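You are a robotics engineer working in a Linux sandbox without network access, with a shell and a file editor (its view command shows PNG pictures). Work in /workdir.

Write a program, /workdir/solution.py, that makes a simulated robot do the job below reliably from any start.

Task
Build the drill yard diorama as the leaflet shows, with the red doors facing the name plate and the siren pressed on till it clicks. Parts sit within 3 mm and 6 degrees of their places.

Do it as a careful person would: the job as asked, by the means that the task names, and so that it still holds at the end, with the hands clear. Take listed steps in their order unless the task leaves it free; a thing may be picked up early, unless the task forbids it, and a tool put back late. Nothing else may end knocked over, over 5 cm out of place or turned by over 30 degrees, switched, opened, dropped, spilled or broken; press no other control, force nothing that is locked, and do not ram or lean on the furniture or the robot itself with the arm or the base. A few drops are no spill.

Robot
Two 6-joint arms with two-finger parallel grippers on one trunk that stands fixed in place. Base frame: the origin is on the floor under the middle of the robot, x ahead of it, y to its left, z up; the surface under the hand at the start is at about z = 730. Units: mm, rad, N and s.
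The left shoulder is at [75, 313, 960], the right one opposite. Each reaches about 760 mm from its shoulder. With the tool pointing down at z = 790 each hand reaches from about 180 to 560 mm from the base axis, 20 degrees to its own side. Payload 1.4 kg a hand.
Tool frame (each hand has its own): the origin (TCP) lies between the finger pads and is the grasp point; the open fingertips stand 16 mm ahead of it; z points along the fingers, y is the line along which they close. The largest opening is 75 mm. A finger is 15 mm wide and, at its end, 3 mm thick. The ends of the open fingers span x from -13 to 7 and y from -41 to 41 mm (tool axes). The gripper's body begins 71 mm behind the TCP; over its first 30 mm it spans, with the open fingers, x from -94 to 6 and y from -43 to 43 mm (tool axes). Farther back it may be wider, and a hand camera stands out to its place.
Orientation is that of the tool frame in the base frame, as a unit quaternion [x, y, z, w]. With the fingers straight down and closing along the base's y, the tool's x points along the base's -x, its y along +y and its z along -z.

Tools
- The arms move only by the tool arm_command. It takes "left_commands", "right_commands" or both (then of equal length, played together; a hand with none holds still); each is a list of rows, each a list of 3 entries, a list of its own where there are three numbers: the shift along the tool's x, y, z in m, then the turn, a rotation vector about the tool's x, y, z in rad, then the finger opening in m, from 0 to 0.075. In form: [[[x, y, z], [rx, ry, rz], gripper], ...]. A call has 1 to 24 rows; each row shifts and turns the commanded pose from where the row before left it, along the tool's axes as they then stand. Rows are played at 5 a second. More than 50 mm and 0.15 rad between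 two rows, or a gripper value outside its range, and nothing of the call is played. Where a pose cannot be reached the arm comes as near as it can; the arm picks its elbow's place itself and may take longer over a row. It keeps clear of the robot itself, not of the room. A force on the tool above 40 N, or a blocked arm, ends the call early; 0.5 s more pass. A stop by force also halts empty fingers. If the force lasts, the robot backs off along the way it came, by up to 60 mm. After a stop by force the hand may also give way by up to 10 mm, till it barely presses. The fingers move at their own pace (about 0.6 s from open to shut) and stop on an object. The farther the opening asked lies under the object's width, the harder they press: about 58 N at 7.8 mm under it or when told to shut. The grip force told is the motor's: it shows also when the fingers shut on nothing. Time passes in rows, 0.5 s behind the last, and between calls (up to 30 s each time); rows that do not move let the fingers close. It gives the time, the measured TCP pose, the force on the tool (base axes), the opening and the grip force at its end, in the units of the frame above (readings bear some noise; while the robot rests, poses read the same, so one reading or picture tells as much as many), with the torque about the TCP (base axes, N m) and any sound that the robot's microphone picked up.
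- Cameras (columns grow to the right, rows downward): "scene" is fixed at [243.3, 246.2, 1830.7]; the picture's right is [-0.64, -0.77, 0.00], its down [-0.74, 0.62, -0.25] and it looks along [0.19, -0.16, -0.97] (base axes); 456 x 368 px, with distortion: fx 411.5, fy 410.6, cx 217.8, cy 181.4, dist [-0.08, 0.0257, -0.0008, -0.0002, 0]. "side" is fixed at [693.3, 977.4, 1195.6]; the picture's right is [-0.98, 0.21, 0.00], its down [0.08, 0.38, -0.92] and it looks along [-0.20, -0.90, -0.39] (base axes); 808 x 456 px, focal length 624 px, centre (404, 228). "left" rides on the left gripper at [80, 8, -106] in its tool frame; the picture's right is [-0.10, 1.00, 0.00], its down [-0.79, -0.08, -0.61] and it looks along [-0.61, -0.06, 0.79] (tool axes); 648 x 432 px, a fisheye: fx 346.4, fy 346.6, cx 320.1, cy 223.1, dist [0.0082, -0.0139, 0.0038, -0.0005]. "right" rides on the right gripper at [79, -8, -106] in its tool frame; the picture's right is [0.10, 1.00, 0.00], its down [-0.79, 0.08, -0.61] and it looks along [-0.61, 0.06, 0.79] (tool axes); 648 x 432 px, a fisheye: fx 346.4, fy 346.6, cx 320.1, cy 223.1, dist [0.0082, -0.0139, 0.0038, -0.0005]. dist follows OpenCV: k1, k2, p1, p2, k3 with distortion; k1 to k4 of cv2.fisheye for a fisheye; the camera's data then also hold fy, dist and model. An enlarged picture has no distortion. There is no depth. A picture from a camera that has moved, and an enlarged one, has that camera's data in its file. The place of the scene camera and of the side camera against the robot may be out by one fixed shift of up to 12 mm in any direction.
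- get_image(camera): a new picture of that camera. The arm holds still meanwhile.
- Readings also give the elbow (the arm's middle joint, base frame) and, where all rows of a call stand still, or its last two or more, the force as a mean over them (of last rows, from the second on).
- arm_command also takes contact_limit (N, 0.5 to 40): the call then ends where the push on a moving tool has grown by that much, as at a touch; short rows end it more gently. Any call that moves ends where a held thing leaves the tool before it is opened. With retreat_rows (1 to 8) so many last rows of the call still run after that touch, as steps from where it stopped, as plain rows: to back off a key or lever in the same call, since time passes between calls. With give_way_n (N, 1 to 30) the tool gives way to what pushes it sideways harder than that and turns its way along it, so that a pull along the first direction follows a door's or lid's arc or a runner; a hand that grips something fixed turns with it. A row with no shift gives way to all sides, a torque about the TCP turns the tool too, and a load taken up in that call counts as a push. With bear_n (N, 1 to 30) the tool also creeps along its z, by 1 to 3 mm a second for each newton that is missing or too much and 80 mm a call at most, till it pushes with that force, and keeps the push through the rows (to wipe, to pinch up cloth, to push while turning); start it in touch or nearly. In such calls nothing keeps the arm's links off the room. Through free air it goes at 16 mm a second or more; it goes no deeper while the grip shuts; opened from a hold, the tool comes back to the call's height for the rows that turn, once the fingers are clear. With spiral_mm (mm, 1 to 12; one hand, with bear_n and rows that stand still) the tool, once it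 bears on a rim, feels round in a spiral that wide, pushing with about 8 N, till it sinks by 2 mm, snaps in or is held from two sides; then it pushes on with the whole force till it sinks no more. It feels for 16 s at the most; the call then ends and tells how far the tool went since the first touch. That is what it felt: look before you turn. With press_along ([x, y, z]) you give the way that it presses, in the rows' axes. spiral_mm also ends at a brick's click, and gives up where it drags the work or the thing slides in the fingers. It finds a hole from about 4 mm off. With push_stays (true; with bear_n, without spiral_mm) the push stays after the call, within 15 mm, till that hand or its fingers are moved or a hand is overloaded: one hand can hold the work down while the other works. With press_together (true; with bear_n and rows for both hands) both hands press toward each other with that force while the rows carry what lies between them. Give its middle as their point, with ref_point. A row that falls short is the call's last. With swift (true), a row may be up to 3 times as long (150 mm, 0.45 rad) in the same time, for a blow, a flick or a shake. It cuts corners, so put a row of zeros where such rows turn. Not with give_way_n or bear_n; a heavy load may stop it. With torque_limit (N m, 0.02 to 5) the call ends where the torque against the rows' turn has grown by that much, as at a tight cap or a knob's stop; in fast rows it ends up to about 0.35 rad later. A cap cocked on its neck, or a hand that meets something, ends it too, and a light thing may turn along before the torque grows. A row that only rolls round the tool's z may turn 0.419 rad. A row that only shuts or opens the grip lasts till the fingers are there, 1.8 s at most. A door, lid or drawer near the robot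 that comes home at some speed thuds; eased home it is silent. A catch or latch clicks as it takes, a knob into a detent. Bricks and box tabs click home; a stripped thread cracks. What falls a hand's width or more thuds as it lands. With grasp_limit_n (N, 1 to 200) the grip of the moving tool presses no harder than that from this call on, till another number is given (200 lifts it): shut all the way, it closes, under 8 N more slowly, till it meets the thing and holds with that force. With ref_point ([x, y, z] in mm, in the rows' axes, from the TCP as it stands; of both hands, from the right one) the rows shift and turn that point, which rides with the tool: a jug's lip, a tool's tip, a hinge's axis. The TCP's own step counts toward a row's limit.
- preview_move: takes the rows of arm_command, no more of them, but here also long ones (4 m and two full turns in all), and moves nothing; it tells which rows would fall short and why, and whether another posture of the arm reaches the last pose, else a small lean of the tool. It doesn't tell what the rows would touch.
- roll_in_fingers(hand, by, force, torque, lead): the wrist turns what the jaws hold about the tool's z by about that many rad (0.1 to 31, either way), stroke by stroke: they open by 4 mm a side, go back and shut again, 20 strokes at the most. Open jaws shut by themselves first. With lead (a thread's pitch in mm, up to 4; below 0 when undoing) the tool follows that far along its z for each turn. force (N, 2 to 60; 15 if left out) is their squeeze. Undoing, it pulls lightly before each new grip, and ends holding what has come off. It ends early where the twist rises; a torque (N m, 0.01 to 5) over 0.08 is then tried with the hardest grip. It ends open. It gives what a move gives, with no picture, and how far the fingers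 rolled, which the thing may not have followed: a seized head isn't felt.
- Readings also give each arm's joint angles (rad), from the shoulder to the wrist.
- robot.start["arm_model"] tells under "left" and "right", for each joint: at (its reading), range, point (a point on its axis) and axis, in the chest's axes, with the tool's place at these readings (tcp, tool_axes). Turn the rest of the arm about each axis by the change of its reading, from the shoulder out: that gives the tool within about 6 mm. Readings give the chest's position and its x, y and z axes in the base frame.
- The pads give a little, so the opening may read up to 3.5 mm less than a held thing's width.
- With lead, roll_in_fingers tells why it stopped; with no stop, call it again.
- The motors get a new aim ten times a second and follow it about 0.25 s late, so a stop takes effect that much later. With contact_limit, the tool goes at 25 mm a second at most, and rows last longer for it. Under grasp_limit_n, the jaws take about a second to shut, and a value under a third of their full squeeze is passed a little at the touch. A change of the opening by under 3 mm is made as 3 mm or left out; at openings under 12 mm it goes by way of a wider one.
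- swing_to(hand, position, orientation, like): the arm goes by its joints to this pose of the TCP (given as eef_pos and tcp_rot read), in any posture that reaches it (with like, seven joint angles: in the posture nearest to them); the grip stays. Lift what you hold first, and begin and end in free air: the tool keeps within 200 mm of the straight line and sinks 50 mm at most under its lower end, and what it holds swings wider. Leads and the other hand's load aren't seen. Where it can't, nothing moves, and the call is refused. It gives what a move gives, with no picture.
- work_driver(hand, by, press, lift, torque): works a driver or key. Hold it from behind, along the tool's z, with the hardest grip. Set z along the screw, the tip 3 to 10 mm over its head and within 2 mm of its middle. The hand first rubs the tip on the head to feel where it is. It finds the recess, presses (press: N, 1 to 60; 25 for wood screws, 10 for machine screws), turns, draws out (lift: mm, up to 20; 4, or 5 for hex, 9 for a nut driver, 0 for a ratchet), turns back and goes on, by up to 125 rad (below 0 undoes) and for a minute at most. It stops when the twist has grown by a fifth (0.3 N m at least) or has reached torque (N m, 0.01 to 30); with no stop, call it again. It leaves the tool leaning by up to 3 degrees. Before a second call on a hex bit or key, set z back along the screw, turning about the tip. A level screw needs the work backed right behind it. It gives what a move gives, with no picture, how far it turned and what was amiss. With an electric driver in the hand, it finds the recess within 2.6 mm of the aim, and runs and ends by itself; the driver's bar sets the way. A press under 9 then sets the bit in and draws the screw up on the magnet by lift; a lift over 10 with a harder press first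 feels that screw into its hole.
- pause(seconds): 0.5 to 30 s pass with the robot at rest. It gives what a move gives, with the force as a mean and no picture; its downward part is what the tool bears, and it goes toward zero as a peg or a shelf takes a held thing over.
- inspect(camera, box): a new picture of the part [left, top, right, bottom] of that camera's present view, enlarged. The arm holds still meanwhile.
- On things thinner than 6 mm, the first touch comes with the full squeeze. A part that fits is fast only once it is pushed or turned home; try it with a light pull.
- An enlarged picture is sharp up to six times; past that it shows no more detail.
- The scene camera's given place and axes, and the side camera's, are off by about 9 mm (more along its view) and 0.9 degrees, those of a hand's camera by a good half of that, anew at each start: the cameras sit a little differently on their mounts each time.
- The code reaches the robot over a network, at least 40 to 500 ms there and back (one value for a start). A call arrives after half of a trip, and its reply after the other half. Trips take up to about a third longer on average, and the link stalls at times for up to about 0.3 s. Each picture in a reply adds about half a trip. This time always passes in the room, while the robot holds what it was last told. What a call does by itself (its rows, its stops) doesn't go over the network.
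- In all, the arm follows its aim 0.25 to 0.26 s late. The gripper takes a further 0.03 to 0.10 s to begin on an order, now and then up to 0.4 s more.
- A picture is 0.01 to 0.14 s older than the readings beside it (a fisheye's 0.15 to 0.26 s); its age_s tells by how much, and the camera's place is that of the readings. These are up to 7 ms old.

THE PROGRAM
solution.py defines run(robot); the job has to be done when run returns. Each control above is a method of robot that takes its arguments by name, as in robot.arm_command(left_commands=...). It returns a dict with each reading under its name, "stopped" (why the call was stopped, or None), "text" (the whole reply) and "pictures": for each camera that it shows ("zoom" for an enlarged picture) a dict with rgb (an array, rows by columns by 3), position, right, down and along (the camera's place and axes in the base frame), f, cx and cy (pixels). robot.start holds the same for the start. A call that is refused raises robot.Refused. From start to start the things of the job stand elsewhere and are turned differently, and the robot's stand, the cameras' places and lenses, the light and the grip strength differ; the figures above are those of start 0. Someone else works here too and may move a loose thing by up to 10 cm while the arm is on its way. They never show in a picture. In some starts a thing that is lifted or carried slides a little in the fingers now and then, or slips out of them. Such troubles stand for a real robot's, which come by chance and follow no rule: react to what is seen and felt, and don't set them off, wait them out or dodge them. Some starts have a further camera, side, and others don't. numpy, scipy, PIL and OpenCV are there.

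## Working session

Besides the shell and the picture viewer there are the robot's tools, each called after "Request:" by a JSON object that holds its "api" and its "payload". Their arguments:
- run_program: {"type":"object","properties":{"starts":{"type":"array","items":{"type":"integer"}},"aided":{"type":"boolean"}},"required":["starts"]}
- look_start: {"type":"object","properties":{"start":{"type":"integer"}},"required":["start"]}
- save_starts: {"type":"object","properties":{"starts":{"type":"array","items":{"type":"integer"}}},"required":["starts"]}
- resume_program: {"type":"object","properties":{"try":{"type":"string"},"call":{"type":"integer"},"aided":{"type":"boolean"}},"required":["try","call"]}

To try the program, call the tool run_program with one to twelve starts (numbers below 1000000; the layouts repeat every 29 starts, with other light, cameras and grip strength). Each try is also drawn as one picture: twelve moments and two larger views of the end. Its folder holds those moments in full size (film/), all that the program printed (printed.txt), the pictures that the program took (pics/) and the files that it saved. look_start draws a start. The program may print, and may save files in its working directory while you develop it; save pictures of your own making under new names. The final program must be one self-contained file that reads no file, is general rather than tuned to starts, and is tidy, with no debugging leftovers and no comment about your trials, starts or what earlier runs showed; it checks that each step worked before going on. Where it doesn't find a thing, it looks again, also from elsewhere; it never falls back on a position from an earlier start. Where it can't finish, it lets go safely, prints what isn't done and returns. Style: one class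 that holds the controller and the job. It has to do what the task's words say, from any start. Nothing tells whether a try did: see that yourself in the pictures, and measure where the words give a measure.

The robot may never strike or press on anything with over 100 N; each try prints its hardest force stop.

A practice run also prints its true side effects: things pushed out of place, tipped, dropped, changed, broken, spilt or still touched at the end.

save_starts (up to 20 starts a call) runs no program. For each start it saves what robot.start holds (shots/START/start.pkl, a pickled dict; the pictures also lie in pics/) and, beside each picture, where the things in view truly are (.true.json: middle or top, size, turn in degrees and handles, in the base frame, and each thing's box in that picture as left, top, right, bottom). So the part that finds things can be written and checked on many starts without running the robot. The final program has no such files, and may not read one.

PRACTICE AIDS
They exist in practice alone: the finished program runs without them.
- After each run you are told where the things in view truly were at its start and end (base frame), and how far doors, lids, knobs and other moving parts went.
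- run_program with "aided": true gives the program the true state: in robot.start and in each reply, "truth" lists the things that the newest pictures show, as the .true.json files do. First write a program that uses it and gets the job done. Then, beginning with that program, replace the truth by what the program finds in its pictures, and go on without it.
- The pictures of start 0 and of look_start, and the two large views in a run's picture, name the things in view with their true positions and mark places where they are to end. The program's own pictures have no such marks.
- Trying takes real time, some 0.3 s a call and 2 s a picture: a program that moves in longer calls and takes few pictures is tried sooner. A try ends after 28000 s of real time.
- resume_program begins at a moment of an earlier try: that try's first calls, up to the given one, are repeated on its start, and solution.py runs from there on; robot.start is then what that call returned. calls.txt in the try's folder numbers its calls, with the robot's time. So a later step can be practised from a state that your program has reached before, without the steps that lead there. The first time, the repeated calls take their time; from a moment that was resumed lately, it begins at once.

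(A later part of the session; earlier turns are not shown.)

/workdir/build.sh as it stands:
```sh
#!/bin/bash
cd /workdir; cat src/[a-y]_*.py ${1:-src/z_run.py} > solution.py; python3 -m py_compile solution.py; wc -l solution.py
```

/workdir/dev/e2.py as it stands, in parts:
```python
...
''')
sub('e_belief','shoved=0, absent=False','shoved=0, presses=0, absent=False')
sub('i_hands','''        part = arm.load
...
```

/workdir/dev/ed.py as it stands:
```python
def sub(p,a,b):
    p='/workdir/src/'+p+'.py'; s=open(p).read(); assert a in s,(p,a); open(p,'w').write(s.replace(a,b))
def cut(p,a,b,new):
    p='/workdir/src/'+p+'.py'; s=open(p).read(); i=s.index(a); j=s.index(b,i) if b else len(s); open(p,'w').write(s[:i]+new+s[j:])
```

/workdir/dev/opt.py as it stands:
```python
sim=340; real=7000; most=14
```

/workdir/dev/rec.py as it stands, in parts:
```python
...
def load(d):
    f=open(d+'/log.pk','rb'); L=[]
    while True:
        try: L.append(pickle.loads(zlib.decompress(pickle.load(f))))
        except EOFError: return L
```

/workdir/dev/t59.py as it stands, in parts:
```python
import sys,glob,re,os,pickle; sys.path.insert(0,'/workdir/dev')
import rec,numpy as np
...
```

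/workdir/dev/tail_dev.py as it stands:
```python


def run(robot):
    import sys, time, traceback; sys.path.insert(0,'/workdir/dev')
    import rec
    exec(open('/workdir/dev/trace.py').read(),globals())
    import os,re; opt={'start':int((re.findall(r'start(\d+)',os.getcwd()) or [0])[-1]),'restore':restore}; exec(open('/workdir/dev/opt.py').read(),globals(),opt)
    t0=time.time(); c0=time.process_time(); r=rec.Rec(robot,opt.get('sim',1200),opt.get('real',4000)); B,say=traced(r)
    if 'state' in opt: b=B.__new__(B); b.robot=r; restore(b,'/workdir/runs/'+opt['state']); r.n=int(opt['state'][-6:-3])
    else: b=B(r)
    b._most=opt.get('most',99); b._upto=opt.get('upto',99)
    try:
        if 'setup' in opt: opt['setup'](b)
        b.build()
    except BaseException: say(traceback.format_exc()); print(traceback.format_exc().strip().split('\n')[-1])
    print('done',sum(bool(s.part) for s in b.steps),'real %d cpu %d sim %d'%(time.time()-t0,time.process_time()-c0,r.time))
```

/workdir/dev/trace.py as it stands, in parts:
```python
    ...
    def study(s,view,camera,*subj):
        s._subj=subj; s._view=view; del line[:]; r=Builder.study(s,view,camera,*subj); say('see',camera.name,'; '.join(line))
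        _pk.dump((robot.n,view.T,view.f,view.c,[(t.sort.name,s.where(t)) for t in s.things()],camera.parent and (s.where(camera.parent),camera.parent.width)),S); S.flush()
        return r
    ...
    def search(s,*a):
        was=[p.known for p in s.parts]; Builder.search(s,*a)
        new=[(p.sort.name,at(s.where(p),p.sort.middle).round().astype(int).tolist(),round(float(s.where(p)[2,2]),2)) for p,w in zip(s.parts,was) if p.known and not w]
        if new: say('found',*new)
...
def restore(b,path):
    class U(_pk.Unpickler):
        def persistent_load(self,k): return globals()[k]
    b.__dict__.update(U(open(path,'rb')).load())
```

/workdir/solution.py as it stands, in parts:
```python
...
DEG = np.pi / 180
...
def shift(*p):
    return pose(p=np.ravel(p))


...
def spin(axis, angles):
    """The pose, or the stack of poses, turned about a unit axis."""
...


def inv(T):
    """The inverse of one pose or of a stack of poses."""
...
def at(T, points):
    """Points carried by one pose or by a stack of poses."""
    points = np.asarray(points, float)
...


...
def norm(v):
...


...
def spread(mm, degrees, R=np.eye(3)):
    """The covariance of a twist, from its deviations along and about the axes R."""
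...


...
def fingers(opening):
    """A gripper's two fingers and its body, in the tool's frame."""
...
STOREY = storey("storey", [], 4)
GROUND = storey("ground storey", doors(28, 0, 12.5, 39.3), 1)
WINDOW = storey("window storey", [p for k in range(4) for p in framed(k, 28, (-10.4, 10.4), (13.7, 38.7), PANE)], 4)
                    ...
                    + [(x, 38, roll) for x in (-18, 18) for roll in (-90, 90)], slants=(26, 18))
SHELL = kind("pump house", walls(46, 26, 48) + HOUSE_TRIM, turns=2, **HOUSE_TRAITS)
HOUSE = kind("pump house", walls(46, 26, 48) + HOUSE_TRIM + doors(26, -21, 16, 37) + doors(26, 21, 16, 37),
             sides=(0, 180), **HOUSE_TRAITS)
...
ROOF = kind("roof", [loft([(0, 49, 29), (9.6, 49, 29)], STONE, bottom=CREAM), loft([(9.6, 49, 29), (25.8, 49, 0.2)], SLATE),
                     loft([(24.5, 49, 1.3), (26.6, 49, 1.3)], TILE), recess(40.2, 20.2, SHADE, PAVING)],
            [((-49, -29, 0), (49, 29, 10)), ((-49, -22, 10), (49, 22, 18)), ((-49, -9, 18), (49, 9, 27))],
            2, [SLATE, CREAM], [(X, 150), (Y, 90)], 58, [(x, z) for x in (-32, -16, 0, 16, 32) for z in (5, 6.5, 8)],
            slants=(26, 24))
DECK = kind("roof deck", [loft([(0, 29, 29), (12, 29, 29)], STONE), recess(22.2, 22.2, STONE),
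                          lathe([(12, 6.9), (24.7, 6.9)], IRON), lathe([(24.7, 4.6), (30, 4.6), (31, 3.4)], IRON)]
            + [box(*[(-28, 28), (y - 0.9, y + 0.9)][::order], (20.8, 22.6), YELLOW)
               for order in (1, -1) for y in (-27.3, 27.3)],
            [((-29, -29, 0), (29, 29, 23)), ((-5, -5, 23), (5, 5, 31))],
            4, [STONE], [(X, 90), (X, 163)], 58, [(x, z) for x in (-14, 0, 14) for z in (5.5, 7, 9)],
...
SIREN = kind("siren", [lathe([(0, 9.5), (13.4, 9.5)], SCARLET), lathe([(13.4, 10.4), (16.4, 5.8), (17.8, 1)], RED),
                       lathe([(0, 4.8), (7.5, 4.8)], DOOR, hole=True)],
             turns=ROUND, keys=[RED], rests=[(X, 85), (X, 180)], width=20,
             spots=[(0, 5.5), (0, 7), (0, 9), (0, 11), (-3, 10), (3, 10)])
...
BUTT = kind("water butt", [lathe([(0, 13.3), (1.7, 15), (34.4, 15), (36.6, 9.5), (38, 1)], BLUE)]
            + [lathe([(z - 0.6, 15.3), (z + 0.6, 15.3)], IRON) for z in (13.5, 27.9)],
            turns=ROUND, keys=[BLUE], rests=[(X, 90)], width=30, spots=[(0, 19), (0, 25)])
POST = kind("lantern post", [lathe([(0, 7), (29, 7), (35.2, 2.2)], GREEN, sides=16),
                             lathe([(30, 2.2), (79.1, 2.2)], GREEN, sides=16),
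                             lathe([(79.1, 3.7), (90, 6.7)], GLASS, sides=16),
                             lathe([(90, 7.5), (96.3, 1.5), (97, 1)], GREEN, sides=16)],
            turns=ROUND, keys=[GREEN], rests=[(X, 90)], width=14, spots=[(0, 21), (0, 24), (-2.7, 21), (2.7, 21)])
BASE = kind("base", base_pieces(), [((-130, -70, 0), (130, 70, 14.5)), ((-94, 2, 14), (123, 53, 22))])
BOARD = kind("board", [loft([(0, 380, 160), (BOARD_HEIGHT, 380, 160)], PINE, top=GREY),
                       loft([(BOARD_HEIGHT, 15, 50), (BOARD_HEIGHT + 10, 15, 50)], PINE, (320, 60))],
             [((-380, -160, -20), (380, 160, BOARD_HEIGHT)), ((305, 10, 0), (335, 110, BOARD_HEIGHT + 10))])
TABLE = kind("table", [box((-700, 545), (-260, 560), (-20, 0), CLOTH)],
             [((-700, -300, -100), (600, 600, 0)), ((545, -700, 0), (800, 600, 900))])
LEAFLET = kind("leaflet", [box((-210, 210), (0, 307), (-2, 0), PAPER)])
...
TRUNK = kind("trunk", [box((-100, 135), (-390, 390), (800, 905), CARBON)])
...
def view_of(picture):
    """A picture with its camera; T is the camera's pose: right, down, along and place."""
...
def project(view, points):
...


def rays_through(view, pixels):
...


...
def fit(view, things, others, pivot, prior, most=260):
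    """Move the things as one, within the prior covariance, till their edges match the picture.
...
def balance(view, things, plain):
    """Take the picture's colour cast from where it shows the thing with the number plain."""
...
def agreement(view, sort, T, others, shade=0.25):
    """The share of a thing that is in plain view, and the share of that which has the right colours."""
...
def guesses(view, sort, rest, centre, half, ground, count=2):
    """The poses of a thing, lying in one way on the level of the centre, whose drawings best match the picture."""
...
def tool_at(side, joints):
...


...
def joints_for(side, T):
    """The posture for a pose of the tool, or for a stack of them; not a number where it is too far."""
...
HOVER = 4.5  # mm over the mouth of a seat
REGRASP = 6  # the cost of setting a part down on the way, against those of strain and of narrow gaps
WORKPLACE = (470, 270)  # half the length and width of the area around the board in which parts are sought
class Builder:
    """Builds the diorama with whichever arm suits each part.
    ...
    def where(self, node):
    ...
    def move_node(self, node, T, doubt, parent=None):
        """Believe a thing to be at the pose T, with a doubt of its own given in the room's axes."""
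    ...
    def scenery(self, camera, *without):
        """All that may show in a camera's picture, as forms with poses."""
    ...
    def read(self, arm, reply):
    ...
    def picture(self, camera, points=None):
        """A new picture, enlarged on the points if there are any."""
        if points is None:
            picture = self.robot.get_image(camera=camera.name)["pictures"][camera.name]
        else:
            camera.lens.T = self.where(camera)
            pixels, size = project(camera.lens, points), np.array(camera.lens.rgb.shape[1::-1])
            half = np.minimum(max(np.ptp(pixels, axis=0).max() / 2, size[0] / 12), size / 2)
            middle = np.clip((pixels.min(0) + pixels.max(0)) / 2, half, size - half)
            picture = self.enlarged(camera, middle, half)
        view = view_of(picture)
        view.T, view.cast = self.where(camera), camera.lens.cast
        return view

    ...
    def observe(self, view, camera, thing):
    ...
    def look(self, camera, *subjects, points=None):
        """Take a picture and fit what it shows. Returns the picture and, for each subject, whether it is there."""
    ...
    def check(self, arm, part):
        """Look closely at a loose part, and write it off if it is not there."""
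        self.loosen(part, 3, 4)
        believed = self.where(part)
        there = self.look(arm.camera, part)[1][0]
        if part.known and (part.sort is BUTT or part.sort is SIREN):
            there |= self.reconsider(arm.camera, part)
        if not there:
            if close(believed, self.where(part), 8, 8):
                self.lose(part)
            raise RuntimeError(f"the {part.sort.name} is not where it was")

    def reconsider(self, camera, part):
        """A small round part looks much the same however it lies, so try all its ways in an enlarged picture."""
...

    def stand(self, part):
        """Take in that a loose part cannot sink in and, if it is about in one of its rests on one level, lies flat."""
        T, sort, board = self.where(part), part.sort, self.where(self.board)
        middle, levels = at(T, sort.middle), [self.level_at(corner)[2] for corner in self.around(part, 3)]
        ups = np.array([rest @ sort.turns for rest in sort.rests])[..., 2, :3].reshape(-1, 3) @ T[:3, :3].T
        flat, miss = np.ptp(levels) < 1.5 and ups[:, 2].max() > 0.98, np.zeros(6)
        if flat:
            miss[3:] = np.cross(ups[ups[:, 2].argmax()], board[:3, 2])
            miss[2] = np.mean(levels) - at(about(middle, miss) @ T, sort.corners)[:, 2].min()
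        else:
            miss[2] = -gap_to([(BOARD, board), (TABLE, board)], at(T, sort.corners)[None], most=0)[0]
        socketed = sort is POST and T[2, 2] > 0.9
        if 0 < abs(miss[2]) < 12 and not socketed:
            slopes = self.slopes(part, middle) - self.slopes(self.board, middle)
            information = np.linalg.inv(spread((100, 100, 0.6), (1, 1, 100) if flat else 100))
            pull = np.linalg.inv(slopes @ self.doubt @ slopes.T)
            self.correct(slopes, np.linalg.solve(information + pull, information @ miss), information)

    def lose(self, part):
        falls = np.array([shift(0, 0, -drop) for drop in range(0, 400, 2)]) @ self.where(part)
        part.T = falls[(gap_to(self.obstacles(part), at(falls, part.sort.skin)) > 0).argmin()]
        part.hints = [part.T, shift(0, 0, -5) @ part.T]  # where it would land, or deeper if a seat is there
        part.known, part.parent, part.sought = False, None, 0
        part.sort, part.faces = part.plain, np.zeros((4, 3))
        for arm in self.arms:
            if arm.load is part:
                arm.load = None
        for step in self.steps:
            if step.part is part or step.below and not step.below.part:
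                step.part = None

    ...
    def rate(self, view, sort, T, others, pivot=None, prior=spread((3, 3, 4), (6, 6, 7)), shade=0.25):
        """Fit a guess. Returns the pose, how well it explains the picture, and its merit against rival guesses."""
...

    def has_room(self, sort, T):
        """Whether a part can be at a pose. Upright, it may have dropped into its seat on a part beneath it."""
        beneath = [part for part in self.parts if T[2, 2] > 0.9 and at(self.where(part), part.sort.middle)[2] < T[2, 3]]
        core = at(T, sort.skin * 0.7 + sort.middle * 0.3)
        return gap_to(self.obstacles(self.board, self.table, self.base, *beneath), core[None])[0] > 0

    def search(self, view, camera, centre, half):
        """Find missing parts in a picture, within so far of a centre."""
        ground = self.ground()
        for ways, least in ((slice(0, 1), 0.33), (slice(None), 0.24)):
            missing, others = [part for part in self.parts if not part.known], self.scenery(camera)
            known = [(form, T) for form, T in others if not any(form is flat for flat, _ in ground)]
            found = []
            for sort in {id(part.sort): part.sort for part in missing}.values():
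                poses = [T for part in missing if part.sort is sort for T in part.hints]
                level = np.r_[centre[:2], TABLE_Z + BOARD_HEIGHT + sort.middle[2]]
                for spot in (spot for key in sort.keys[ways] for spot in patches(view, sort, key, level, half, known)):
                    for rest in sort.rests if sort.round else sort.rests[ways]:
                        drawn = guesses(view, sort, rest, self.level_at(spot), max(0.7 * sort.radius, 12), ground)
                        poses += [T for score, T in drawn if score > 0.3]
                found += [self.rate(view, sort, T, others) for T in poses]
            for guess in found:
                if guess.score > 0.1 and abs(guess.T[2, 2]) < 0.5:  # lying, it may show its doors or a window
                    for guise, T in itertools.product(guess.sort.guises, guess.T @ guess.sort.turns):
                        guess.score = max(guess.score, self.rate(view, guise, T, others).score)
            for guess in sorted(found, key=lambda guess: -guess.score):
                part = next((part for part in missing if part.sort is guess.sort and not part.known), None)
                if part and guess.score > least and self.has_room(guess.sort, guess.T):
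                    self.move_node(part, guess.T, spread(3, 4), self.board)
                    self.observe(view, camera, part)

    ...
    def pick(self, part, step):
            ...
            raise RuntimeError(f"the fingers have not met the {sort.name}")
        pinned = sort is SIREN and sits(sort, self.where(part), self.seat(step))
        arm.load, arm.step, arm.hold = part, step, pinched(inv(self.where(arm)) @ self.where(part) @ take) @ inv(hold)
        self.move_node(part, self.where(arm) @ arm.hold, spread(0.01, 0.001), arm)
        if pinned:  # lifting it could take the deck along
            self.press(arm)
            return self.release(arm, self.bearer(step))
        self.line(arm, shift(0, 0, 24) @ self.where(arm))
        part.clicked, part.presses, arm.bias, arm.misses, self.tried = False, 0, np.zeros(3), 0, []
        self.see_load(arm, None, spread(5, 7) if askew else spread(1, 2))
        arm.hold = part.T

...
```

```bash
cd /workdir; cat > dev/t60.py <<'E'
import sys,json; sys.path.insert(0,'/workdir')
from solution import *
np.set_printoptions(precision=1,suppress=True,linewidth=200)
def V(n,d='runs/045_start443'):
    j=json.load(open(f'{d}/pics/{n}.json')); j['rgb']=cv2.imread(f'{d}/pics/{n}.png')[:,:,::-1].copy(); return view_of(j)
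B=shift(462,3,730)@spin(Z,-np.pi/2)
ground=[(TABLE.form,B),(BOARD.form,B),(BASE.form,B@shift(0,0,9))]
def draw(v,T,col,im):
    for e in ROOF.form.edges[ROOF.form.sharp]:
        p=project(v,at(T,np.linspace(e[0],e[1],8))); cv2.polylines(im,[(p*16).astype(np.int32)],False,col,1,cv2.LINE_AA,4)
ims=[]
for n in ['132_right','137_right','140_right','144_right']:
    v=V(n); balance(v,ground,1); im=v.rgb[:,:,::-1].copy()
    print(n,v.T[:3,3],v.T[:3,2]*100)
    c={'132_right':(640,190),'137_right':(305,130),'140_right':(320,170),'144_right':(320,170)}[n]
    if n=='132_right': c=(465,185)
    r=rays_through(v,np.array(c)); z=752+24*(n=='144_right'); p=v.T[:3,3]+r*(z-v.T[2,3])/r[2]
    g=guesses(v,ROOF,ROOF.rests[0],np.r_[p[:2],z-13],40,ground,3)
    print(' guesses',[(round(float(s),2),T[:3,3],round(np.arctan2(T[1,0],T[0,0])/DEG)) for s,T in g])
    T0=g[0][1]; res=[]
    for dx in range(-42,43,7):
        T=T0@shift(dx,0,0); f=fit(v,[(ROOF.form,T)],ground,T[:3,3],spread((3,3,4),(6,6,7)),200); U=f.motion@T
        sh,co=agreement(v,ROOF,U,ground); res.append((f.match*co**2,U))
        print('  ',dx,'%.2f %.2f'%(f.match,co),U[:3,3],U[:3,0]*100)
    draw(v,max(res,key=lambda r:r[0])[1],(0,255,0),im); ims.append(im)
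cv2.imwrite('/tmp/f443.png',np.vstack([np.hstack(ims[:2]),np.hstack(ims[2:])]))
E
python3 dev/t60.py
```

```text
132_right [ 472.9 -325.8  895.5] [ -3.2  73.2 -68.1]
 guesses [(0.57, array([ 372.8, -227.7,  739. ]), 90), (0.46, array([ 369.2, -235. ,  739. ]), 75), (0.45, array([ 380.1, -231.3,  739. ]), 105)]
   -42 0.15 0.71 [ 372.3 -267.2  739.1] [ 9.1 99.6  1.9]
   -35 0.21 0.73 [ 372.8 -260.4  739.1] [ 9.3 99.5  2.4]
   -28 0.22 0.77 [ 373.3 -251.1  738.7] [11.5 99.2  5.5]
   -21 0.25 0.79 [ 374.1 -245.1  739.3] [10.2 99.4  3.7]
   -14 0.29 0.82 [ 374.8 -237.   739.4] [10.9 99.3  4.6]
   -7 0.32 0.84 [ 375.4 -232.4  739.7] [ 9.8 99.5  3.1]
   0 0.33 0.85 [ 375.7 -227.4  739.5] [11.  99.3  4.9]
   7 0.36 0.87 [ 376.4 -220.4  739.8] [ 9.9 99.5  3.3]
   14 0.39 0.89 [ 377.4 -210.7  740.3] [ 9.6 99.5  2.8]
   21 0.55 0.90 [ 379.1 -196.7  741. ] [10.3 99.4  3.4]
   28 0.55 0.90 [ 378.7 -196.2  740.5] [10.2 99.4  3.4]
   35 0.54 0.90 [ 378.3 -195.8  739.9] [10.1 99.4  3.2]
   42 0.53 0.90 [ 377.9 -195.2  739.3] [10.1 99.4  3.3]
137_right [ 369.  -120.3  902.5] [  3.2 -68.5 -72.8]
 guesses [(0.72, array([ 368.6, -207.4,  739. ]), 90), (0.6, array([ 368.6, -207.4,  739. ]), 75), (0.44, array([ 361.3, -207.4,  739. ]), 105)]
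   -42 0.25 0.83 [ 363.4 -249.7  739.5] [ 9.8 99.5  2.2]
   -35 0.29 0.86 [ 364.2 -240.9  739.4] [ 9.7 99.5  2.6]
   -28 0.32 0.88 [ 364.7 -235.7  739.7] [ 9.7 99.5  1.9]
   -21 0.35 0.91 [ 365.5 -228.   739.9] [ 9.7 99.5  1.6]
   -14 0.38 0.92 [ 366.1 -221.5  740. ] [ 9.7 99.5  0.9]
   -7 0.65 0.95 [ 367.7 -205.3  740.2] [ 9.7 99.5 -0.2]
   0 0.65 0.95 [ 367.7 -205.1  740.5] [ 9.7 99.5 -0.3]
   7 0.65 0.95 [ 367.7 -204.9  740.8] [ 9.7 99.5 -0.1]
   14 0.43 0.94 [ 368.2 -199.4  740.6] [ 9.6 99.5  1.7]
   21 0.42 0.90 [ 369.5 -186.9  740.6] [ 9.5 99.5  1.8]
   28 0.48 0.89 [ 370.4 -177.5  740.6] [ 9.5 99.5  1.4]
   35 0.48 0.88 [ 370.8 -172.9  740.7] [ 9.5 99.5  1.4]
   42 0.46 0.87 [ 371.2 -168.3  740.9] [ 9.5 99.5  1.8]
140_right [ 368.1 -123.9  856.4] [  2.1 -69.7 -71.7]
 guesses [(0.62, array([ 363.7, -213. ,  739. ]), 90), (0.49, array([ 367.4, -213. ,  739. ]), 75), (0.36, array([ 356.4, -216.7,  739. ]), 105)]
   -42 0.18 0.78 [ 361.9 -255.5  739.9] [10.  99.4  3.5]
   -35 0.19 0.79 [ 362.2 -252.8  740.1] [10.  99.4  4.1]
   -28 0.20 0.81 [ 362.8 -246.5  740.4] [10.1 99.5  2.5]
   -21 0.26 0.86 [ 364.  -234.2  740.5] [10.1 99.5  1.6]
   -14 0.29 0.88 [ 364.8 -227.5  740.5] [10.2 99.5  1.1]
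   -7 0.31 0.89 [ 365.5 -220.1  740.6] [10.2 99.5  1.6]
   0 0.58 0.91 [ 366.7 -208.   740.9] [10.1 99.5  0.8]
   7 0.58 0.91 [ 366.7 -207.9  741. ] [10.2 99.5  0.8]
   14 0.57 0.91 [ 366.7 -207.7  741.2] [10.1 99.5  0.9]
   21 0.38 0.91 [ 366.7 -207.5  741.4] [10.2 99.5  1. ]
   28 0.31 0.87 [ 368.6 -190.   741.2] [10.1 99.5  0.8]
   35 0.36 0.86 [ 369.6 -179.6  741.2] [10.1 99.5  1. ]
   42 0.36 0.86 [ 369.5 -180.8  741.4] [10.2 99.5  0.7]
144_right [ 367.5 -124.2  876.3] [  0.5 -70.7 -70.7]
 guesses [(0.48, array([ 364.7, -208.8,  763. ]), 90), (0.43, array([ 364.7, -208.8,  763. ]), 75), (0.35, array([ 364.7, -238.1,  763. ]), 150)]
   -42 0.15 0.69 [ 359.9 -251.9  763.8] [10.  99.4  3.8]
   -35 0.19 0.73 [ 360.6 -245.3  764. ] [10.2 99.4  2.4]
   -28 0.22 0.76 [ 361.2 -239.3  764.2] [10.1 99.5  2. ]
   -21 0.24 0.80 [ 361.9 -231.9  764.4] [10.2 99.5  1.7]
   -14 0.36 0.86 [ 364.3 -209.6  764.2] [10.2 99.5  2.4]
   -7 0.56 0.86 [ 364.4 -207.3  764.8] [10.2 99.5  0.7]
   0 0.56 0.86 [ 364.4 -207.1  764.9] [10.2 99.5  0.7]
   7 0.56 0.86 [ 364.5 -207.   765.1] [10.2 99.5  0.8]
   14 0.36 0.86 [ 364.5 -206.4  765.5] [10.2 99.5  0.6]
   21 0.30 0.84 [ 366.1 -190.9  765.2] [10.1 99.5  1.4]
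   28 0.35 0.84 [ 366.3 -188.9  765.2] [10.1 99.5  1.3]
   35 0.41 0.86 [ 367.9 -173.   765.2] [10.2 99.5  1.1]
   42 0.41 0.86 [ 368.5 -167.2  765.4] [10.2 99.5  1.4]
```

View /tmp/f443.png

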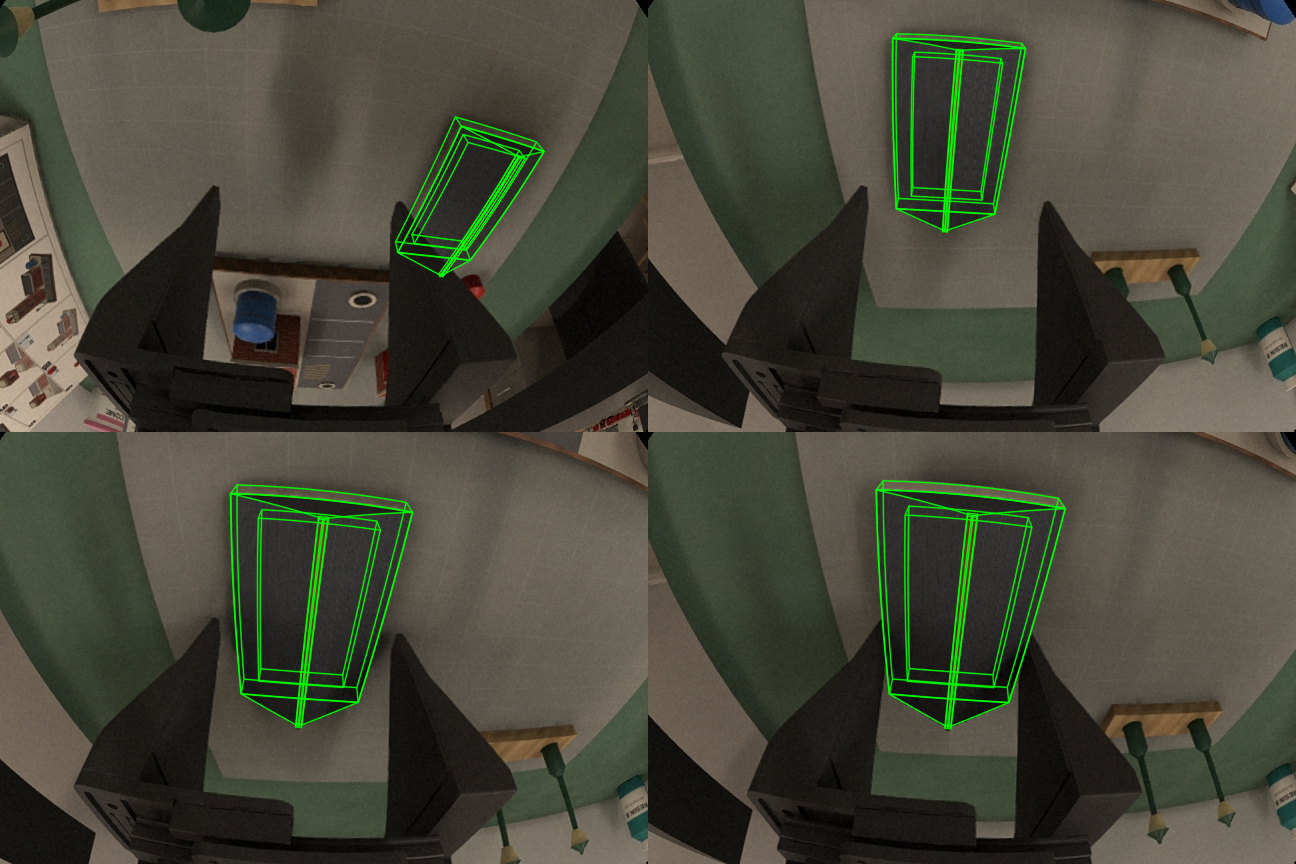

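```bash
cd /workdir; cat dev/rec.py | head -60; ls runs/046_start443 | head -20; ls -d runs/*/ | while read d; do [ -f $d/trace.txt.pk ] && echo $d; done | tail -40 | tr '\n' ' '; df -h /workdir | tail -1
```

```text
"""Recording proxy and replay for development."""
import pickle, time, numpy as np, zlib
class Cap(BaseException): pass
class Rec:
    Cap=Cap
    def __init__(s,robot,sim=1200,real=4000):
        s.r=robot; s.start=robot.start; s.Refused=robot.Refused; s.f=open('log.pk','wb'); s.n=0; s.time=0; s.truth={}; s.put(('start',None,robot.start))
        s.sim=sim+s.time; s.real=time.time()+real
    def put(s,x):
        pickle.dump(zlib.compress(pickle.dumps(x),1),s.f); s.f.flush()
        s.time=x[2].get('time',s.time); s.last=x[2]
    def __getattr__(s,name):
        def call(**k):
            if s.time>s.sim or time.time()>s.real: raise Cap('cap')
            o=s.__dict__.get('open_from')
            if o and name=='arm_command':
                for rows in k.values():
                    for row in rows[o[0]:]: row[2]=o[1]/1000
            r=getattr(s.r,name)(**k); s.n+=1; s.put((name,k,r)); return r
        return call
def load(d):
    f=open(d+'/log.pk','rb'); L=[]
    while True:
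        try: L.append(pickle.loads(zlib.decompress(pickle.load(f))))
        except EOFError: return L
calls.txt
film
film.png
log.pk
pics
printed.txt
solution.py
state_025.pk
state_048.pk
state_075.pk
state_099.pk
state_119.pk
state_144.pk
state_166.pk
state_187.pk
trace.txt
trace.txt.pk
runs/032_start209/ runs/032_start213/ runs/032_start216/ runs/032_start223/ runs/032_start224/ runs/032_start231/ runs/033_start240/ runs/033_start241/ runs/033_start242/ runs/033_start243/ runs/033_start244/ runs/033_start247/ runs/034_start263/ runs/034_start265/ runs/034_start267/ runs/034_start268/ runs/034_start272/ runs/034_start276/ runs/034_start277/ runs/034_start278/ runs/034_start285/ runs/034_start286/ runs/034_start287/ runs/034_start288/ runs/035_start292/ runs/035_start295/ runs/035_start299/ runs/035_start302/ runs/035_start306/ runs/035_start309/ runs/035_start312/ runs/035_start315/ runs/036_start309/ runs/037_start309/ runs/038_start302/ runs/039_start302/ runs/040_start302/ runs/043_start267/ runs/044_start276/ runs/046_start443/ /dev/vda        252G   18G   64G  22% /
```

```bash
cd /workdir; cat > dev/t61.py <<'E'
import sys,pickle,glob; sys.path.insert(0,'/workdir'); sys.path.insert(0,'/workdir/dev')
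import rec
from solution import *
np.set_printoptions(precision=2,suppress=True,linewidth=200)
S={s.name:s for s in (BUTT,HOUSE,ROOF,STOREY,GROUND,WINDOW,DECK,SIREN,POST,BASE,BOARD,TABLE,LEAFLET,TRUNK)}
b=Builder.__new__(Builder)
def along(view,sort,T,others):
    g=b.rate(view,sort,T,others); size=sort.form.high-sort.form.low; axis=g.T[:3,size.argmax()]
    best=max((b.rate(view,sort,shift(axis*d)@g.T,others) for d in (-39,-26,-13,13,26,39)),key=lambda o:o.merit)
    return g,best,axis
out=[]
for d in sys.argv[2:]:
    L=rec.load(d); f=open(d+'/trace.txt.pk','rb'); tr={}
    for l in open(d+'/trace.txt'):
        w=l.split()
        if len(w)>3 and w[2]=='see': tr[int(w[0])]=l
    seen=set()
    while True:
        try: n,T,ff,c,things,arm=pickle.load(f)
        except EOFError: break
        if not arm or n in seen or n>=len(L) or L[n][0]!='get_image' or arm[1]<70 and arm[1]>50: continue
        seen.add(n)
        v=view_of(list(L[n][2]['pictures'].values())[0]); v.T=T
        forms=[(S[k].form,U) for k,U in things]+[(fingers(round(arm[1])),arm[0])]
        balance(v,forms,[k for k,_ in things].index('board'))
        for i,(k,U) in enumerate(things):
            if k in('roof','pump house','lantern post') and norm(U[:3,3]-T[:3,3])<200 and abs(U[2,2 if k[0]=='l' else 0])<0.5 and (k[:6]+' ') in tr.get(n,'') and 'NO '+k[:6] not in tr[n]:
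                if k=='pump house' and any(q=='roof' and norm(W[:3,3]-U[:3,3])<52 for q,W in things): continue
                others=forms[:i]+forms[i+1:]
                g,best,axis=along(v,S[k],U,others)
                off=28*(-1)**n
                g2,best2,_=along(v,S[k],shift(axis*off)@U,others)
                e=lambda x: float(axis@(x.T-U)[:3,3])
                out.append((d[5:],n,k,g.merit,best.merit,e(best),g2.merit,e(g2),best2.merit,e(best2)))
pickle.dump(out,open(sys.argv[1],'wb'))
E
export OMP_NUM_THREADS=1 OPENBLAS_NUM_THREADS=1
(time python3 dev/t61.py /tmp/a1.pk runs/034_start26* runs/034_start27* runs/035_start29*) 2>&1 | tail -4 &
python3 dev/t61.py /tmp/a2.pk runs/034_start28* runs/035_start30* runs/035_start31* runs/046_start443; wait
python3 - <<'E'
import pickle,numpy as np
o=pickle.load(open('/tmp/a1.pk','rb'))+pickle.load(open('/tmp/a2.pk','rb'))
for k in ('roof','pump house','lantern post'):
    r=[x for x in o if x[2]==k]; print(k,len(r))
    far=[x for x in r if abs(x[5])>4]
    print(' far-best ratio top',[(x[0][-3:],x[1],round(x[4]/(x[3]+1e-9),2),round(x[5]),round(x[3],1)) for x in sorted(far,key=lambda x:-x[4]/(x[3]+1e-9))[:6]])
    stuck=[x for x in r if abs(x[7])>6]
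    rat=np.array([x[8]/(x[6]+1e-9) for x in stuck]); ok=np.array([abs(x[9])<4 for x in stuck])
    print(' stuck',len(stuck),'returned',ok.sum(),'ratio pct',np.percentile(rat,[0,2,10,50]).round(2),'>1.15',(ok&(rat>1.15)).sum())
E
```

```text
real	0m48.332s
user	0m46.179s
sys	0m1.226s
roof 73
 far-best ratio top [('287', 135, np.float64(1.24), 9, np.float64(15.3)), ('268', 87, np.float64(0.91), -11, np.float64(18.7)), ('268', 85, np.float64(0.91), -13, np.float64(17.5)), ('277', 81, np.float64(0.84), -13, np.float64(20.5)), ('268', 106, np.float64(0.81), -13, np.float64(18.5)), ('306', 101, np.float64(0.8), -11, np.float64(21.3))]
 stuck 73 returned 62 ratio pct [0.   0.   0.   2.58] >1.15 61
pump house 32
 far-best ratio top []
 stuck 29 returned 29 ratio pct [2.13 2.21 2.6  4.76] >1.15 29
lantern post 15
 far-best ratio top [('292', 717, np.float64(0.69), 8, np.float64(8.8)), ('312', 444, np.float64(0.66), -4, np.float64(4.2)), ('292', 349, np.float64(0.62), 10, np.float64(9.9)), ('312', 373, np.float64(0.36), 13, np.float64(4.4)), ('292', 400, np.float64(0.34), -10, np.float64(3.1)), ('312', 347, np.float64(0.28), 7, np.float64(10.3))]
 stuck 15 returned 15 ratio pct [ 7.8   8.06 10.08 22.13] >1.15 15
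```

```bash
cd /workdir; python3 - <<'E'
import pickle,numpy as np
o=pickle.load(open('/tmp/a1.pk','rb'))+pickle.load(open('/tmp/a2.pk','rb'))
for x in o:
    if x[2]=='roof' and (abs(x[9])>4 or x[8]<1.15*x[6]): print(x[0],x[1],np.round(x[3:],1))
E
awk '$1>=129 && $1<=150' runs/034_start287/trace.txt | cut -c1-170
```

```text
034_start265 277 [  0.   0. -39.   0. -28.   0. -67.]
034_start265 286 [  0.   0. -39.   0.  28.   0. -11.]
034_start265 289 [  0.   0. -39.   0. -28.   0. -67.]
034_start265 292 [  0.   0. -39.   0.  28.   0. -11.]
034_start265 295 [  0.   0. -39.   0. -28.   0. -67.]
034_start265 298 [  0.   0. -39.   0.  28.   0. -11.]
034_start265 301 [  0.   0. -39.   0. -28.   0. -67.]
034_start265 304 [  0.   0. -39.   0.  28.   0. -11.]
034_start265 313 [  0.   0. -39.   0. -28.   0. -67.]
034_start265 319 [  0.   0. -39.   0. -28.   0. -67.]
034_start268 87 [ 18.7  17.1 -11.2  16.4 -28.1  18.8  -0.1]
034_start287 135 [ 15.3  19.    8.7   3.6 -30.    5.4  -4.6]
129   192    grip 75 -> 74.9
131   194    see left base 0.58/250 0.8mm 0.1d; ground 0.57/226 0.3mm 0.6d
131   194    misfit [0.2 0.1 1.9] 0.6d
131   194  SEATED ground storey
131   194  pick window storey window storey
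131   194   plan_pick window storey window storey 
131   194     -> left at [585.5  83.1 733.9] pinch [ 0.  0. 38.] tilt 30 
133   199   see left base 0.84/36 1.4mm 0.1d; window 0.62/215 0.9mm 0.3d; NO window 0.70/16 0.3mm 0.0d
135   202   see left window 0.33/150 1.2mm 0.9d; roof 0.53/249 1.5mm 0.1d
135   202     miss [-2.2  2.5 -6.6] [ 0.1 -0.1 -0. ] 3.7 step [ 0 12  0  3  7  0]
136   204     miss [ 5.1 -1.2  4.6] [-1. -2. -0.] 4.8 step [  0  -6   0 -16   7   0]
137   205     miss [ 0.3 -0.3  1.8] [-0.9 -0.7 -0.3] 1.0 step [ 0 -3  0  0  0  0]
138   207   grip 0 -> 55.8
140   209   see left 
140   209     load 0.36 [ 5.7  0.1 19. ] axis [-50   0 -87] anchor [ 7.7  0.  20. ]
140   209  put left
140   209   plan_put left 
140   209     -> ground storey [494.8 158.1 798.7] tilt 30
142   213   see left base 0.66/241 2.0mm 0.3d; ground 0.66/234 0.3mm 0.1d
142   213     load 0.35 [ 5.5  0.1 19. ] axis [-50   0 -87] anchor [ 5.7  0.1 19. ]
142   213   aim left 
144   215    see left base 0.72/228 1.1mm 0.1d; ground 0.63/248 0.3mm 0.1d; NO water  0.57/21 0.1mm 0.0d
144   215      load 0.35 [ 5.5  0.1 19. ] axis [-50   0 -87] anchor [ 5.7  0.1 19. ]
144   215      miss [-0.3  0.8 -0.2] [ 0.  -0.1  0. ] 1.1 step [ 0  0  0  0  0 -8]
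144   215   lower left 
146   217    see left base 0.73/243 0.7mm 0.1d; ground 0.59/252 0.2mm 0.1d; NO water  0.55/20 0.0mm 0.0d
146   217      load 0.35 [ 5.5  0.1 19. ] axis [-50   0 -87] anchor [ 5.7  0.1 19. ]
146   217      misfit [ 0.  -0.6  7.4] 0.9d
146   217      miss [-0.   0.6 -9.9] [-0.3 -0.9  0. ] 12.4 step [  0  25   0 -14   0  -6]
147   219      F [-5.   0.4  4.6] [493.1 157.1 853.8]
148   219    see left base 0.73/243 0.4mm 0.1d; ground 0.62/254 0.3mm 0.1d; NO water  0.56/18 0.0mm 0.0d
148   219      load 0.35 [ 5.5  0.1 19.1] axis [-50   1 -87] anchor [ 5.7  0.1 19. ]
148   219      misfit [ 1.5 -0.9  7.1] 0.9d
148   219      miss [-1.5  0.9 -9.6] [-0.2 -0.8  0.2] 12.2 step [  0   0  45 -57   0  -3]
150   222    see left base 0.72/243 0.3mm 0.0d; ground 0.55/253 0.1mm 0.0d; NO water  0.56/27 0.0mm 0.0d
150   222      load 0.33 [ 5.5  0.1 19. ] axis [-50   0 -87] anchor [ 5.7  0.1 19. ]
150   222      misfit [ 0.4 -0.1  2.5] 0.3d
150   222   release left ground storey
```

```bash
cd /workdir; python3 - <<'E'
import cv2,numpy as np
n="182_right 185_left 187_left 190_left 191_zoom 196_right 199_right 210_right 226_right".split()
ims=[cv2.resize(cv2.imread(f'runs/045_start443/pics/{k}.png'),(432,288)) for k in n]
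for k,i in zip(n,ims): cv2.putText(i,k,(4,16),0,0.55,(0,255,255),2)
cv2.imwrite('/tmp/m443.png',np.vstack([np.hstack(ims[i:i+3]) for i in range(0,9,3)]))
E
cat dev/ovtest.py | head -50
```

```text
exec(open('/workdir/dev/lib.py').read()); exec(open('/workdir/dev/ov.py').read())
cv2.setNumThreads(1)
if len(sys.argv)>1: OPPONENT[:,1:]*=float(sys.argv[1])
for d in LOGS:
    t0=time.time(); b,r,v=overview_of(d); s=int(d.split('start')[1]); W,M=true_things(b,tru.truth(s))
    b.find_leaflet(v,b.scene); rated=[]; rate0=b.rate
    def rate(view,sort,T,others):
        x=rate0(view,sort,T,others); rated.append((x[0],sort,x[1])); return x
    b.rate=rate
    for post, site in zip(b.parts[-2:], HOLDER_SITES): post.hints=[b.where(b.board)@shift(*site,BOARD_HEIGHT)]
    b.search(v,b.scene,b.where(b.board)[:3,3],abs(b.where(b.board)[:2,:2])@WORKPLACE)
    plain={id(HOUSE):SHELL,id(GROUND):STOREY,id(WINDOW):STOREY}
    def err(sort,T): return min([norm((at(T,sort.middle)-at(U,k.middle))[:2]) for k,U in W if plain.get(id(k),k) is plain.get(id(sort),sort)]+[999])
    false=max([(round(sc,2),k.name) for sc,k,T in rated if err(k,T)>25]+[(0,'')])
    out=' '.join('%s:%.2f/%d'%(p.plain.name[:3],max(sc for sc,k,T in rated if k is p.plain and norm(T[:3,3]-b.where(p)[:3,3])<15),err(p.sort,b.where(p))) if p.known else p.plain.name[:3]+':--' for p in b.parts)
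    print(s,out,false,'leaf' if b.leaflet.known else 'NOLEAF','%.0fs'%(time.time()-t0),flush=True)
```

View /tmp/m443.png

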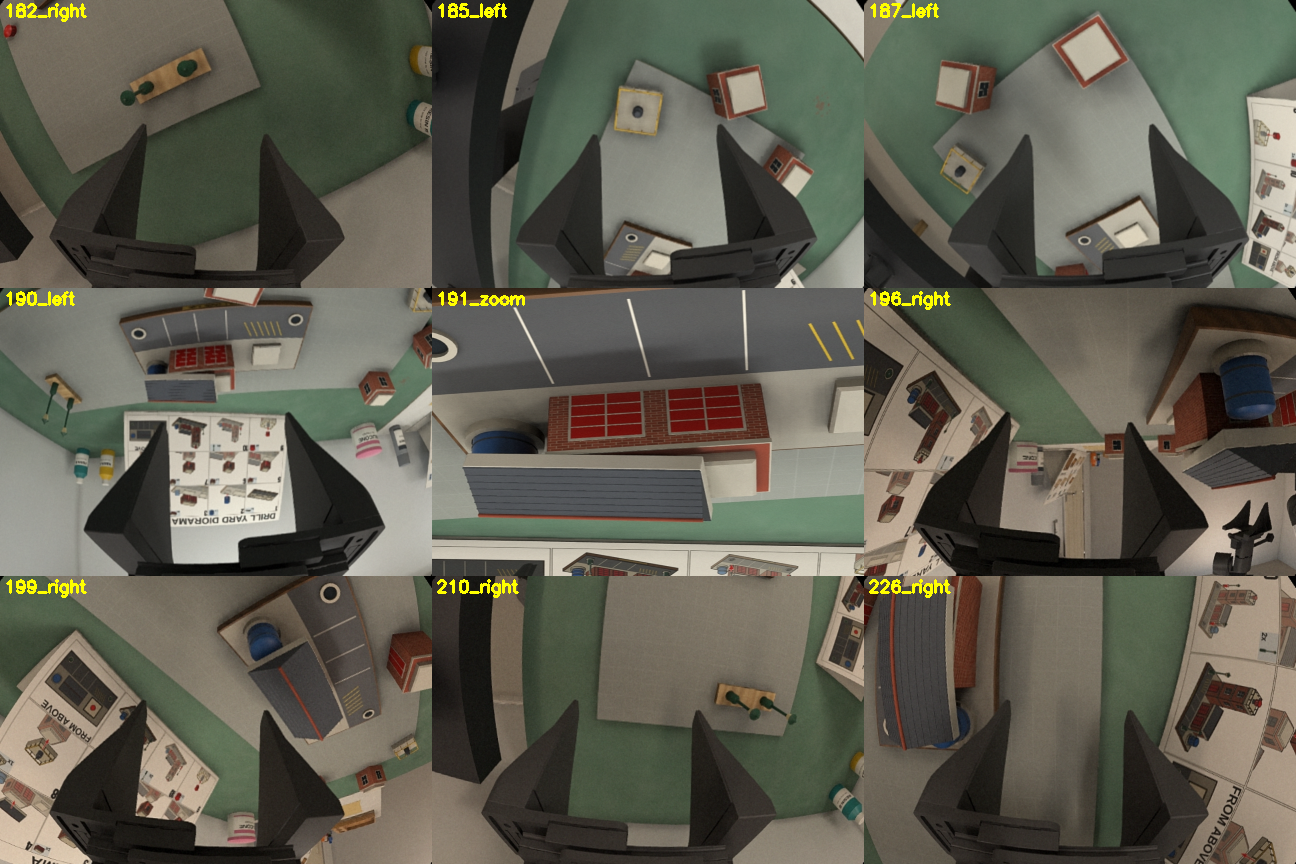

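```bash
cd /workdir; python3 - <<'E'
import sys
sys.path.insert(0,'/workdir/dev')
from ed import *
sub('g_look','''        there = self.look(arm.camera, part)[1][0]
        if part.known and (part.sort is BUTT or part.sort is SIREN):
            there |= self.reconsider(arm.camera, part)
''','''        view, (there,) = self.look(arm.camera, part)
        if part.known and (part.sort is BUTT or part.sort is SIREN):
            there |= self.reconsider(arm.camera, part)
        elif part.known:
            there |= self.realign(view, arm.camera, part)
''')
sub('g_look','''    def stand(self, part):
''','''    def realign(self, view, camera, part):
        """Move a long part to where its ends fit too. Returns whether it has been found at such another place."""
        others = self.scenery(camera, part)
        guess = self.rate(view, part.sort, self.where(part), others)
        best = self.rate_along(view, guess, others)
        if best is guess or best.score < LEAST_SCORE:
            return False
        self.move_node(part, best.T, spread(2, 3), part.parent)
        return self.observe(view, camera, part)

    def stand(self, part):
''')
sub('g_look','''    def has_room(self, sort, T):
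''','''    def rate_along(self, view, guess, others):
        """A long part's edges fit even where its ends are far off, so try a guess farther along, too."""
        size = np.ptp(guess.sort.corners, axis=0)
        axis = guess.T[:3, size.argmax()]
        if size.max() < 1.5 * np.median(size) or abs(axis[2]) > 0.5:
            return guess
        best = max((self.rate(view, guess.sort, shift(axis * way) @ guess.T, others) for way in (-39, -26, -13, 13, 26, 39)),
                   key=lambda rival: rival.merit)
        return best if best.merit > 1.1 * guess.merit else guess

    def has_room(self, sort, T):
''')
sub('g_look','''(slice(None), 0.24)):''','''(slice(None), LEAST_SCORE)):''')
sub('g_look','''            for guess in found:
                if guess.score > 0.1 and abs''','''            found = [self.rate_along(view, guess, others) if guess.score > 0.1 else guess for guess in found]
            for guess in found:
                if guess.score > 0.1 and abs''')
sub('g_look','''        part.hints = [part.T, shift(0, 0, -5) @ part.T]  # where it would land, or deeper if a seat is there
''','''        part.hints = [part.T, shift(0, 0, -5) @ part.T, *part.hints[-2:]]  # where it would land or sink in, and as before
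''')
sub('i_hands','''        part.clicked, part.presses, arm.bias, arm.misses, self.tried = False, 0, np.zeros(3), 0, []
''','''        part.clicked, part.presses, part.hints = False, 0, []
        arm.bias, arm.misses, self.tried = np.zeros(3), 0, []
''')
sub('e_belief','''REGRASP = 6''','''LEAST_SCORE = 0.24  # how well a guess at a part must explain a picture
REGRASP = 6''')
E
./build.sh dev/tail_dev.py
cat > dev/t62.py <<'E'
import sys,json,types; sys.path.insert(0,'/workdir')
import solution
from solution import *
exec(open('/workdir/dev/trace.py').read(),solution.__dict__)
np.set_printoptions(precision=1,suppress=True,linewidth=200)
def V(n,d='runs/045_start443'):
    j=json.load(open(f'{d}/pics/{n}.json')); j['rgb']=cv2.imread(f'{d}/pics/{n}.png')[:,:,::-1].copy(); return view_of(j)
def setup(state,n):
    b=Builder.__new__(Builder); solution.restore(b,'runs/046_start443/'+state); v=V(n); arm=[a for a in b.arms if a.name in n][0]
    arm.joints=joints_for(arm.side,v.T@inv(inv(tool_at(arm.side,np.zeros(6)))@tool_at(arm.side,np.zeros(6))@MOUNT[arm.name])); arm.width=75; v.T=b.where(arm.camera); v.cast=arm.camera.lens.cast
    return b,v,arm
b0=Builder.__new__(Builder); solution.restore(b0,'runs/046_start443/state_025.pk')
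import pickle; sys.path.insert(0,'dev'); import rec
st=rec.load('runs/046_start443')[0][2]
MOUNT={}
for a in b0.arms:
    c=Builder.__new__(Builder); x=types.SimpleNamespace(name=a.name,side=a.side,sag=np.zeros(6),drag=np.ones(6))
    B=Builder(types.SimpleNamespace(start=st)); MOUNT[a.name]=[k for k in B.arms if k.name==a.name][0].camera.T
for state,n in (('state_099.pk','132_right'),('state_119.pk','167_right'),('state_119.pk','199_right'),('state_119.pk','190_left')):
    b,v,arm=setup(state,n); roof=b.parts[2]; b.study(v,arm.camera)
    if state=='state_119.pk' and roof.known: b.lose(roof)
    if not roof.known: b.search(v,arm.camera,roof.T[:3,3],220)
    print(n,roof.known,at(b.where(roof),ROOF.middle)-b.where(b.base)[:3,3]*(1,1,0)+(462,3,0),b.where(roof)[:3,2])
E
time python3 dev/t62.py
```

```text
2113 solution.py
132_right True [ 367.1 -205.7  751.5] [-0.  0.  1.]
167_right True [488.3 -57.  813.3] [ 0.  -0.1  1. ]
199_right True [487.8 -55.1 813.4] [-0.  -0.2  1. ]
190_left True [488.9 -58.  814.8] [-0.  -0.2  1. ]
real	0m7.466s
user	0m12.658s
sys	0m0.154s
```

```bash
cd /workdir; cat > dev/opt.py <<'E'
sim=900; real=3000; most=14
state='046_start443/state_099.pk'
def setup(b):
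    b._upto=4
    oldput,oldpick=b.put,b.pick; done=[]
    def pick(part,step):
        if part.sort is ROOF and 'a' not in done:
            done.append('a'); part.T=part.T@shift(27,0,0); print('provoked a')
        return oldpick(part,step)
    def put(arm):
        if arm.load.sort is ROOF and 'b' not in done:
            done.append('b'); s=shift(-28*np.sign(arm.hold[0,0]),0,0); arm.hold=arm.hold@s; arm.load.T=arm.load.T@s; arm.load.score=0.1; print('provoked b')
        return oldput(arm)
    b.put,b.pick=put,pick
E
```

```text
(no output)
```

Request:
{"api": "resume_program", "payload": {"try": "046_start443", "call": 99}}

```text
start 443: the program ran to its end; ended at 417 s after 140 calls; force stops 0; side effects: none; picture: runs/047_start443/film.png
truly, at the start (base frame, mm): tower ground storey middle [333.0, 28.0, 768.0], turned 72.0 degrees; tower window storey middle [583.0, 344.0, 768.0], turned 89.0 degrees; tower window storey middle [435.0, 408.0, 765.0], turned 41.0 degrees; tower roof deck middle [333.0, 323.0, 754.0], turned -73.0 degrees; model pump house middle [616.0, -29.0, 767.0], turned -90.0 degrees; pump house roof middle [467.0, -212.0, 752.0], turned -90.0 degrees; model water butt middle [422.0, -408.0, 744.0], turned 6.0 degrees; model lantern post middle [492.0, -317.0, 787.0], turned -90.0 degrees; model lantern post middle [552.0, -317.0, 787.0], turned -90.0 degrees; model siren middle [323.0, -114.0, 748.0], turned 32.0 degrees; diorama base middle [462.0, 3.0, 750.0], turned -90.0 degrees; diorama project board middle [462.0, 3.0, 739.0], turned -90.0 degrees
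truly, at the end (base frame, mm): tower ground storey middle [486.0, 75.0, 782.0], turned -90.0 degrees; tower window storey middle [583.0, 344.0, 768.0], turned 89.0 degrees; tower window storey middle [435.0, 408.0, 765.0], turned 41.0 degrees; tower roof deck middle [333.0, 323.0, 754.0], turned -73.0 degrees; model pump house middle [488.0, -25.0, 781.0], turned -90.0 degrees; pump house roof middle [488.0, -25.0, 814.0], turned 89.0 degrees; model water butt middle [496.0, -100.0, 772.0], turned 31.0 degrees; model lantern post middle [492.0, -317.0, 787.0], turned -90.0 degrees; model lantern post middle [552.0, -317.0, 787.0], turned -90.0 degrees; model siren middle [323.0, -114.0, 748.0], turned 32.0 degrees; diorama base middle [462.0, 3.0, 750.0], turned -90.0 degrees; diorama project board middle [462.0, 3.0, 739.0], turned -90.0 degrees; diorama leaflet middle [800.0, -53.0, 863.0], turned -103.0 degrees
provoked a
provoked b
Setback: the roof does not go into its place
rec.Cap: upto
done 4 real 719 cpu 37 sim 415
```

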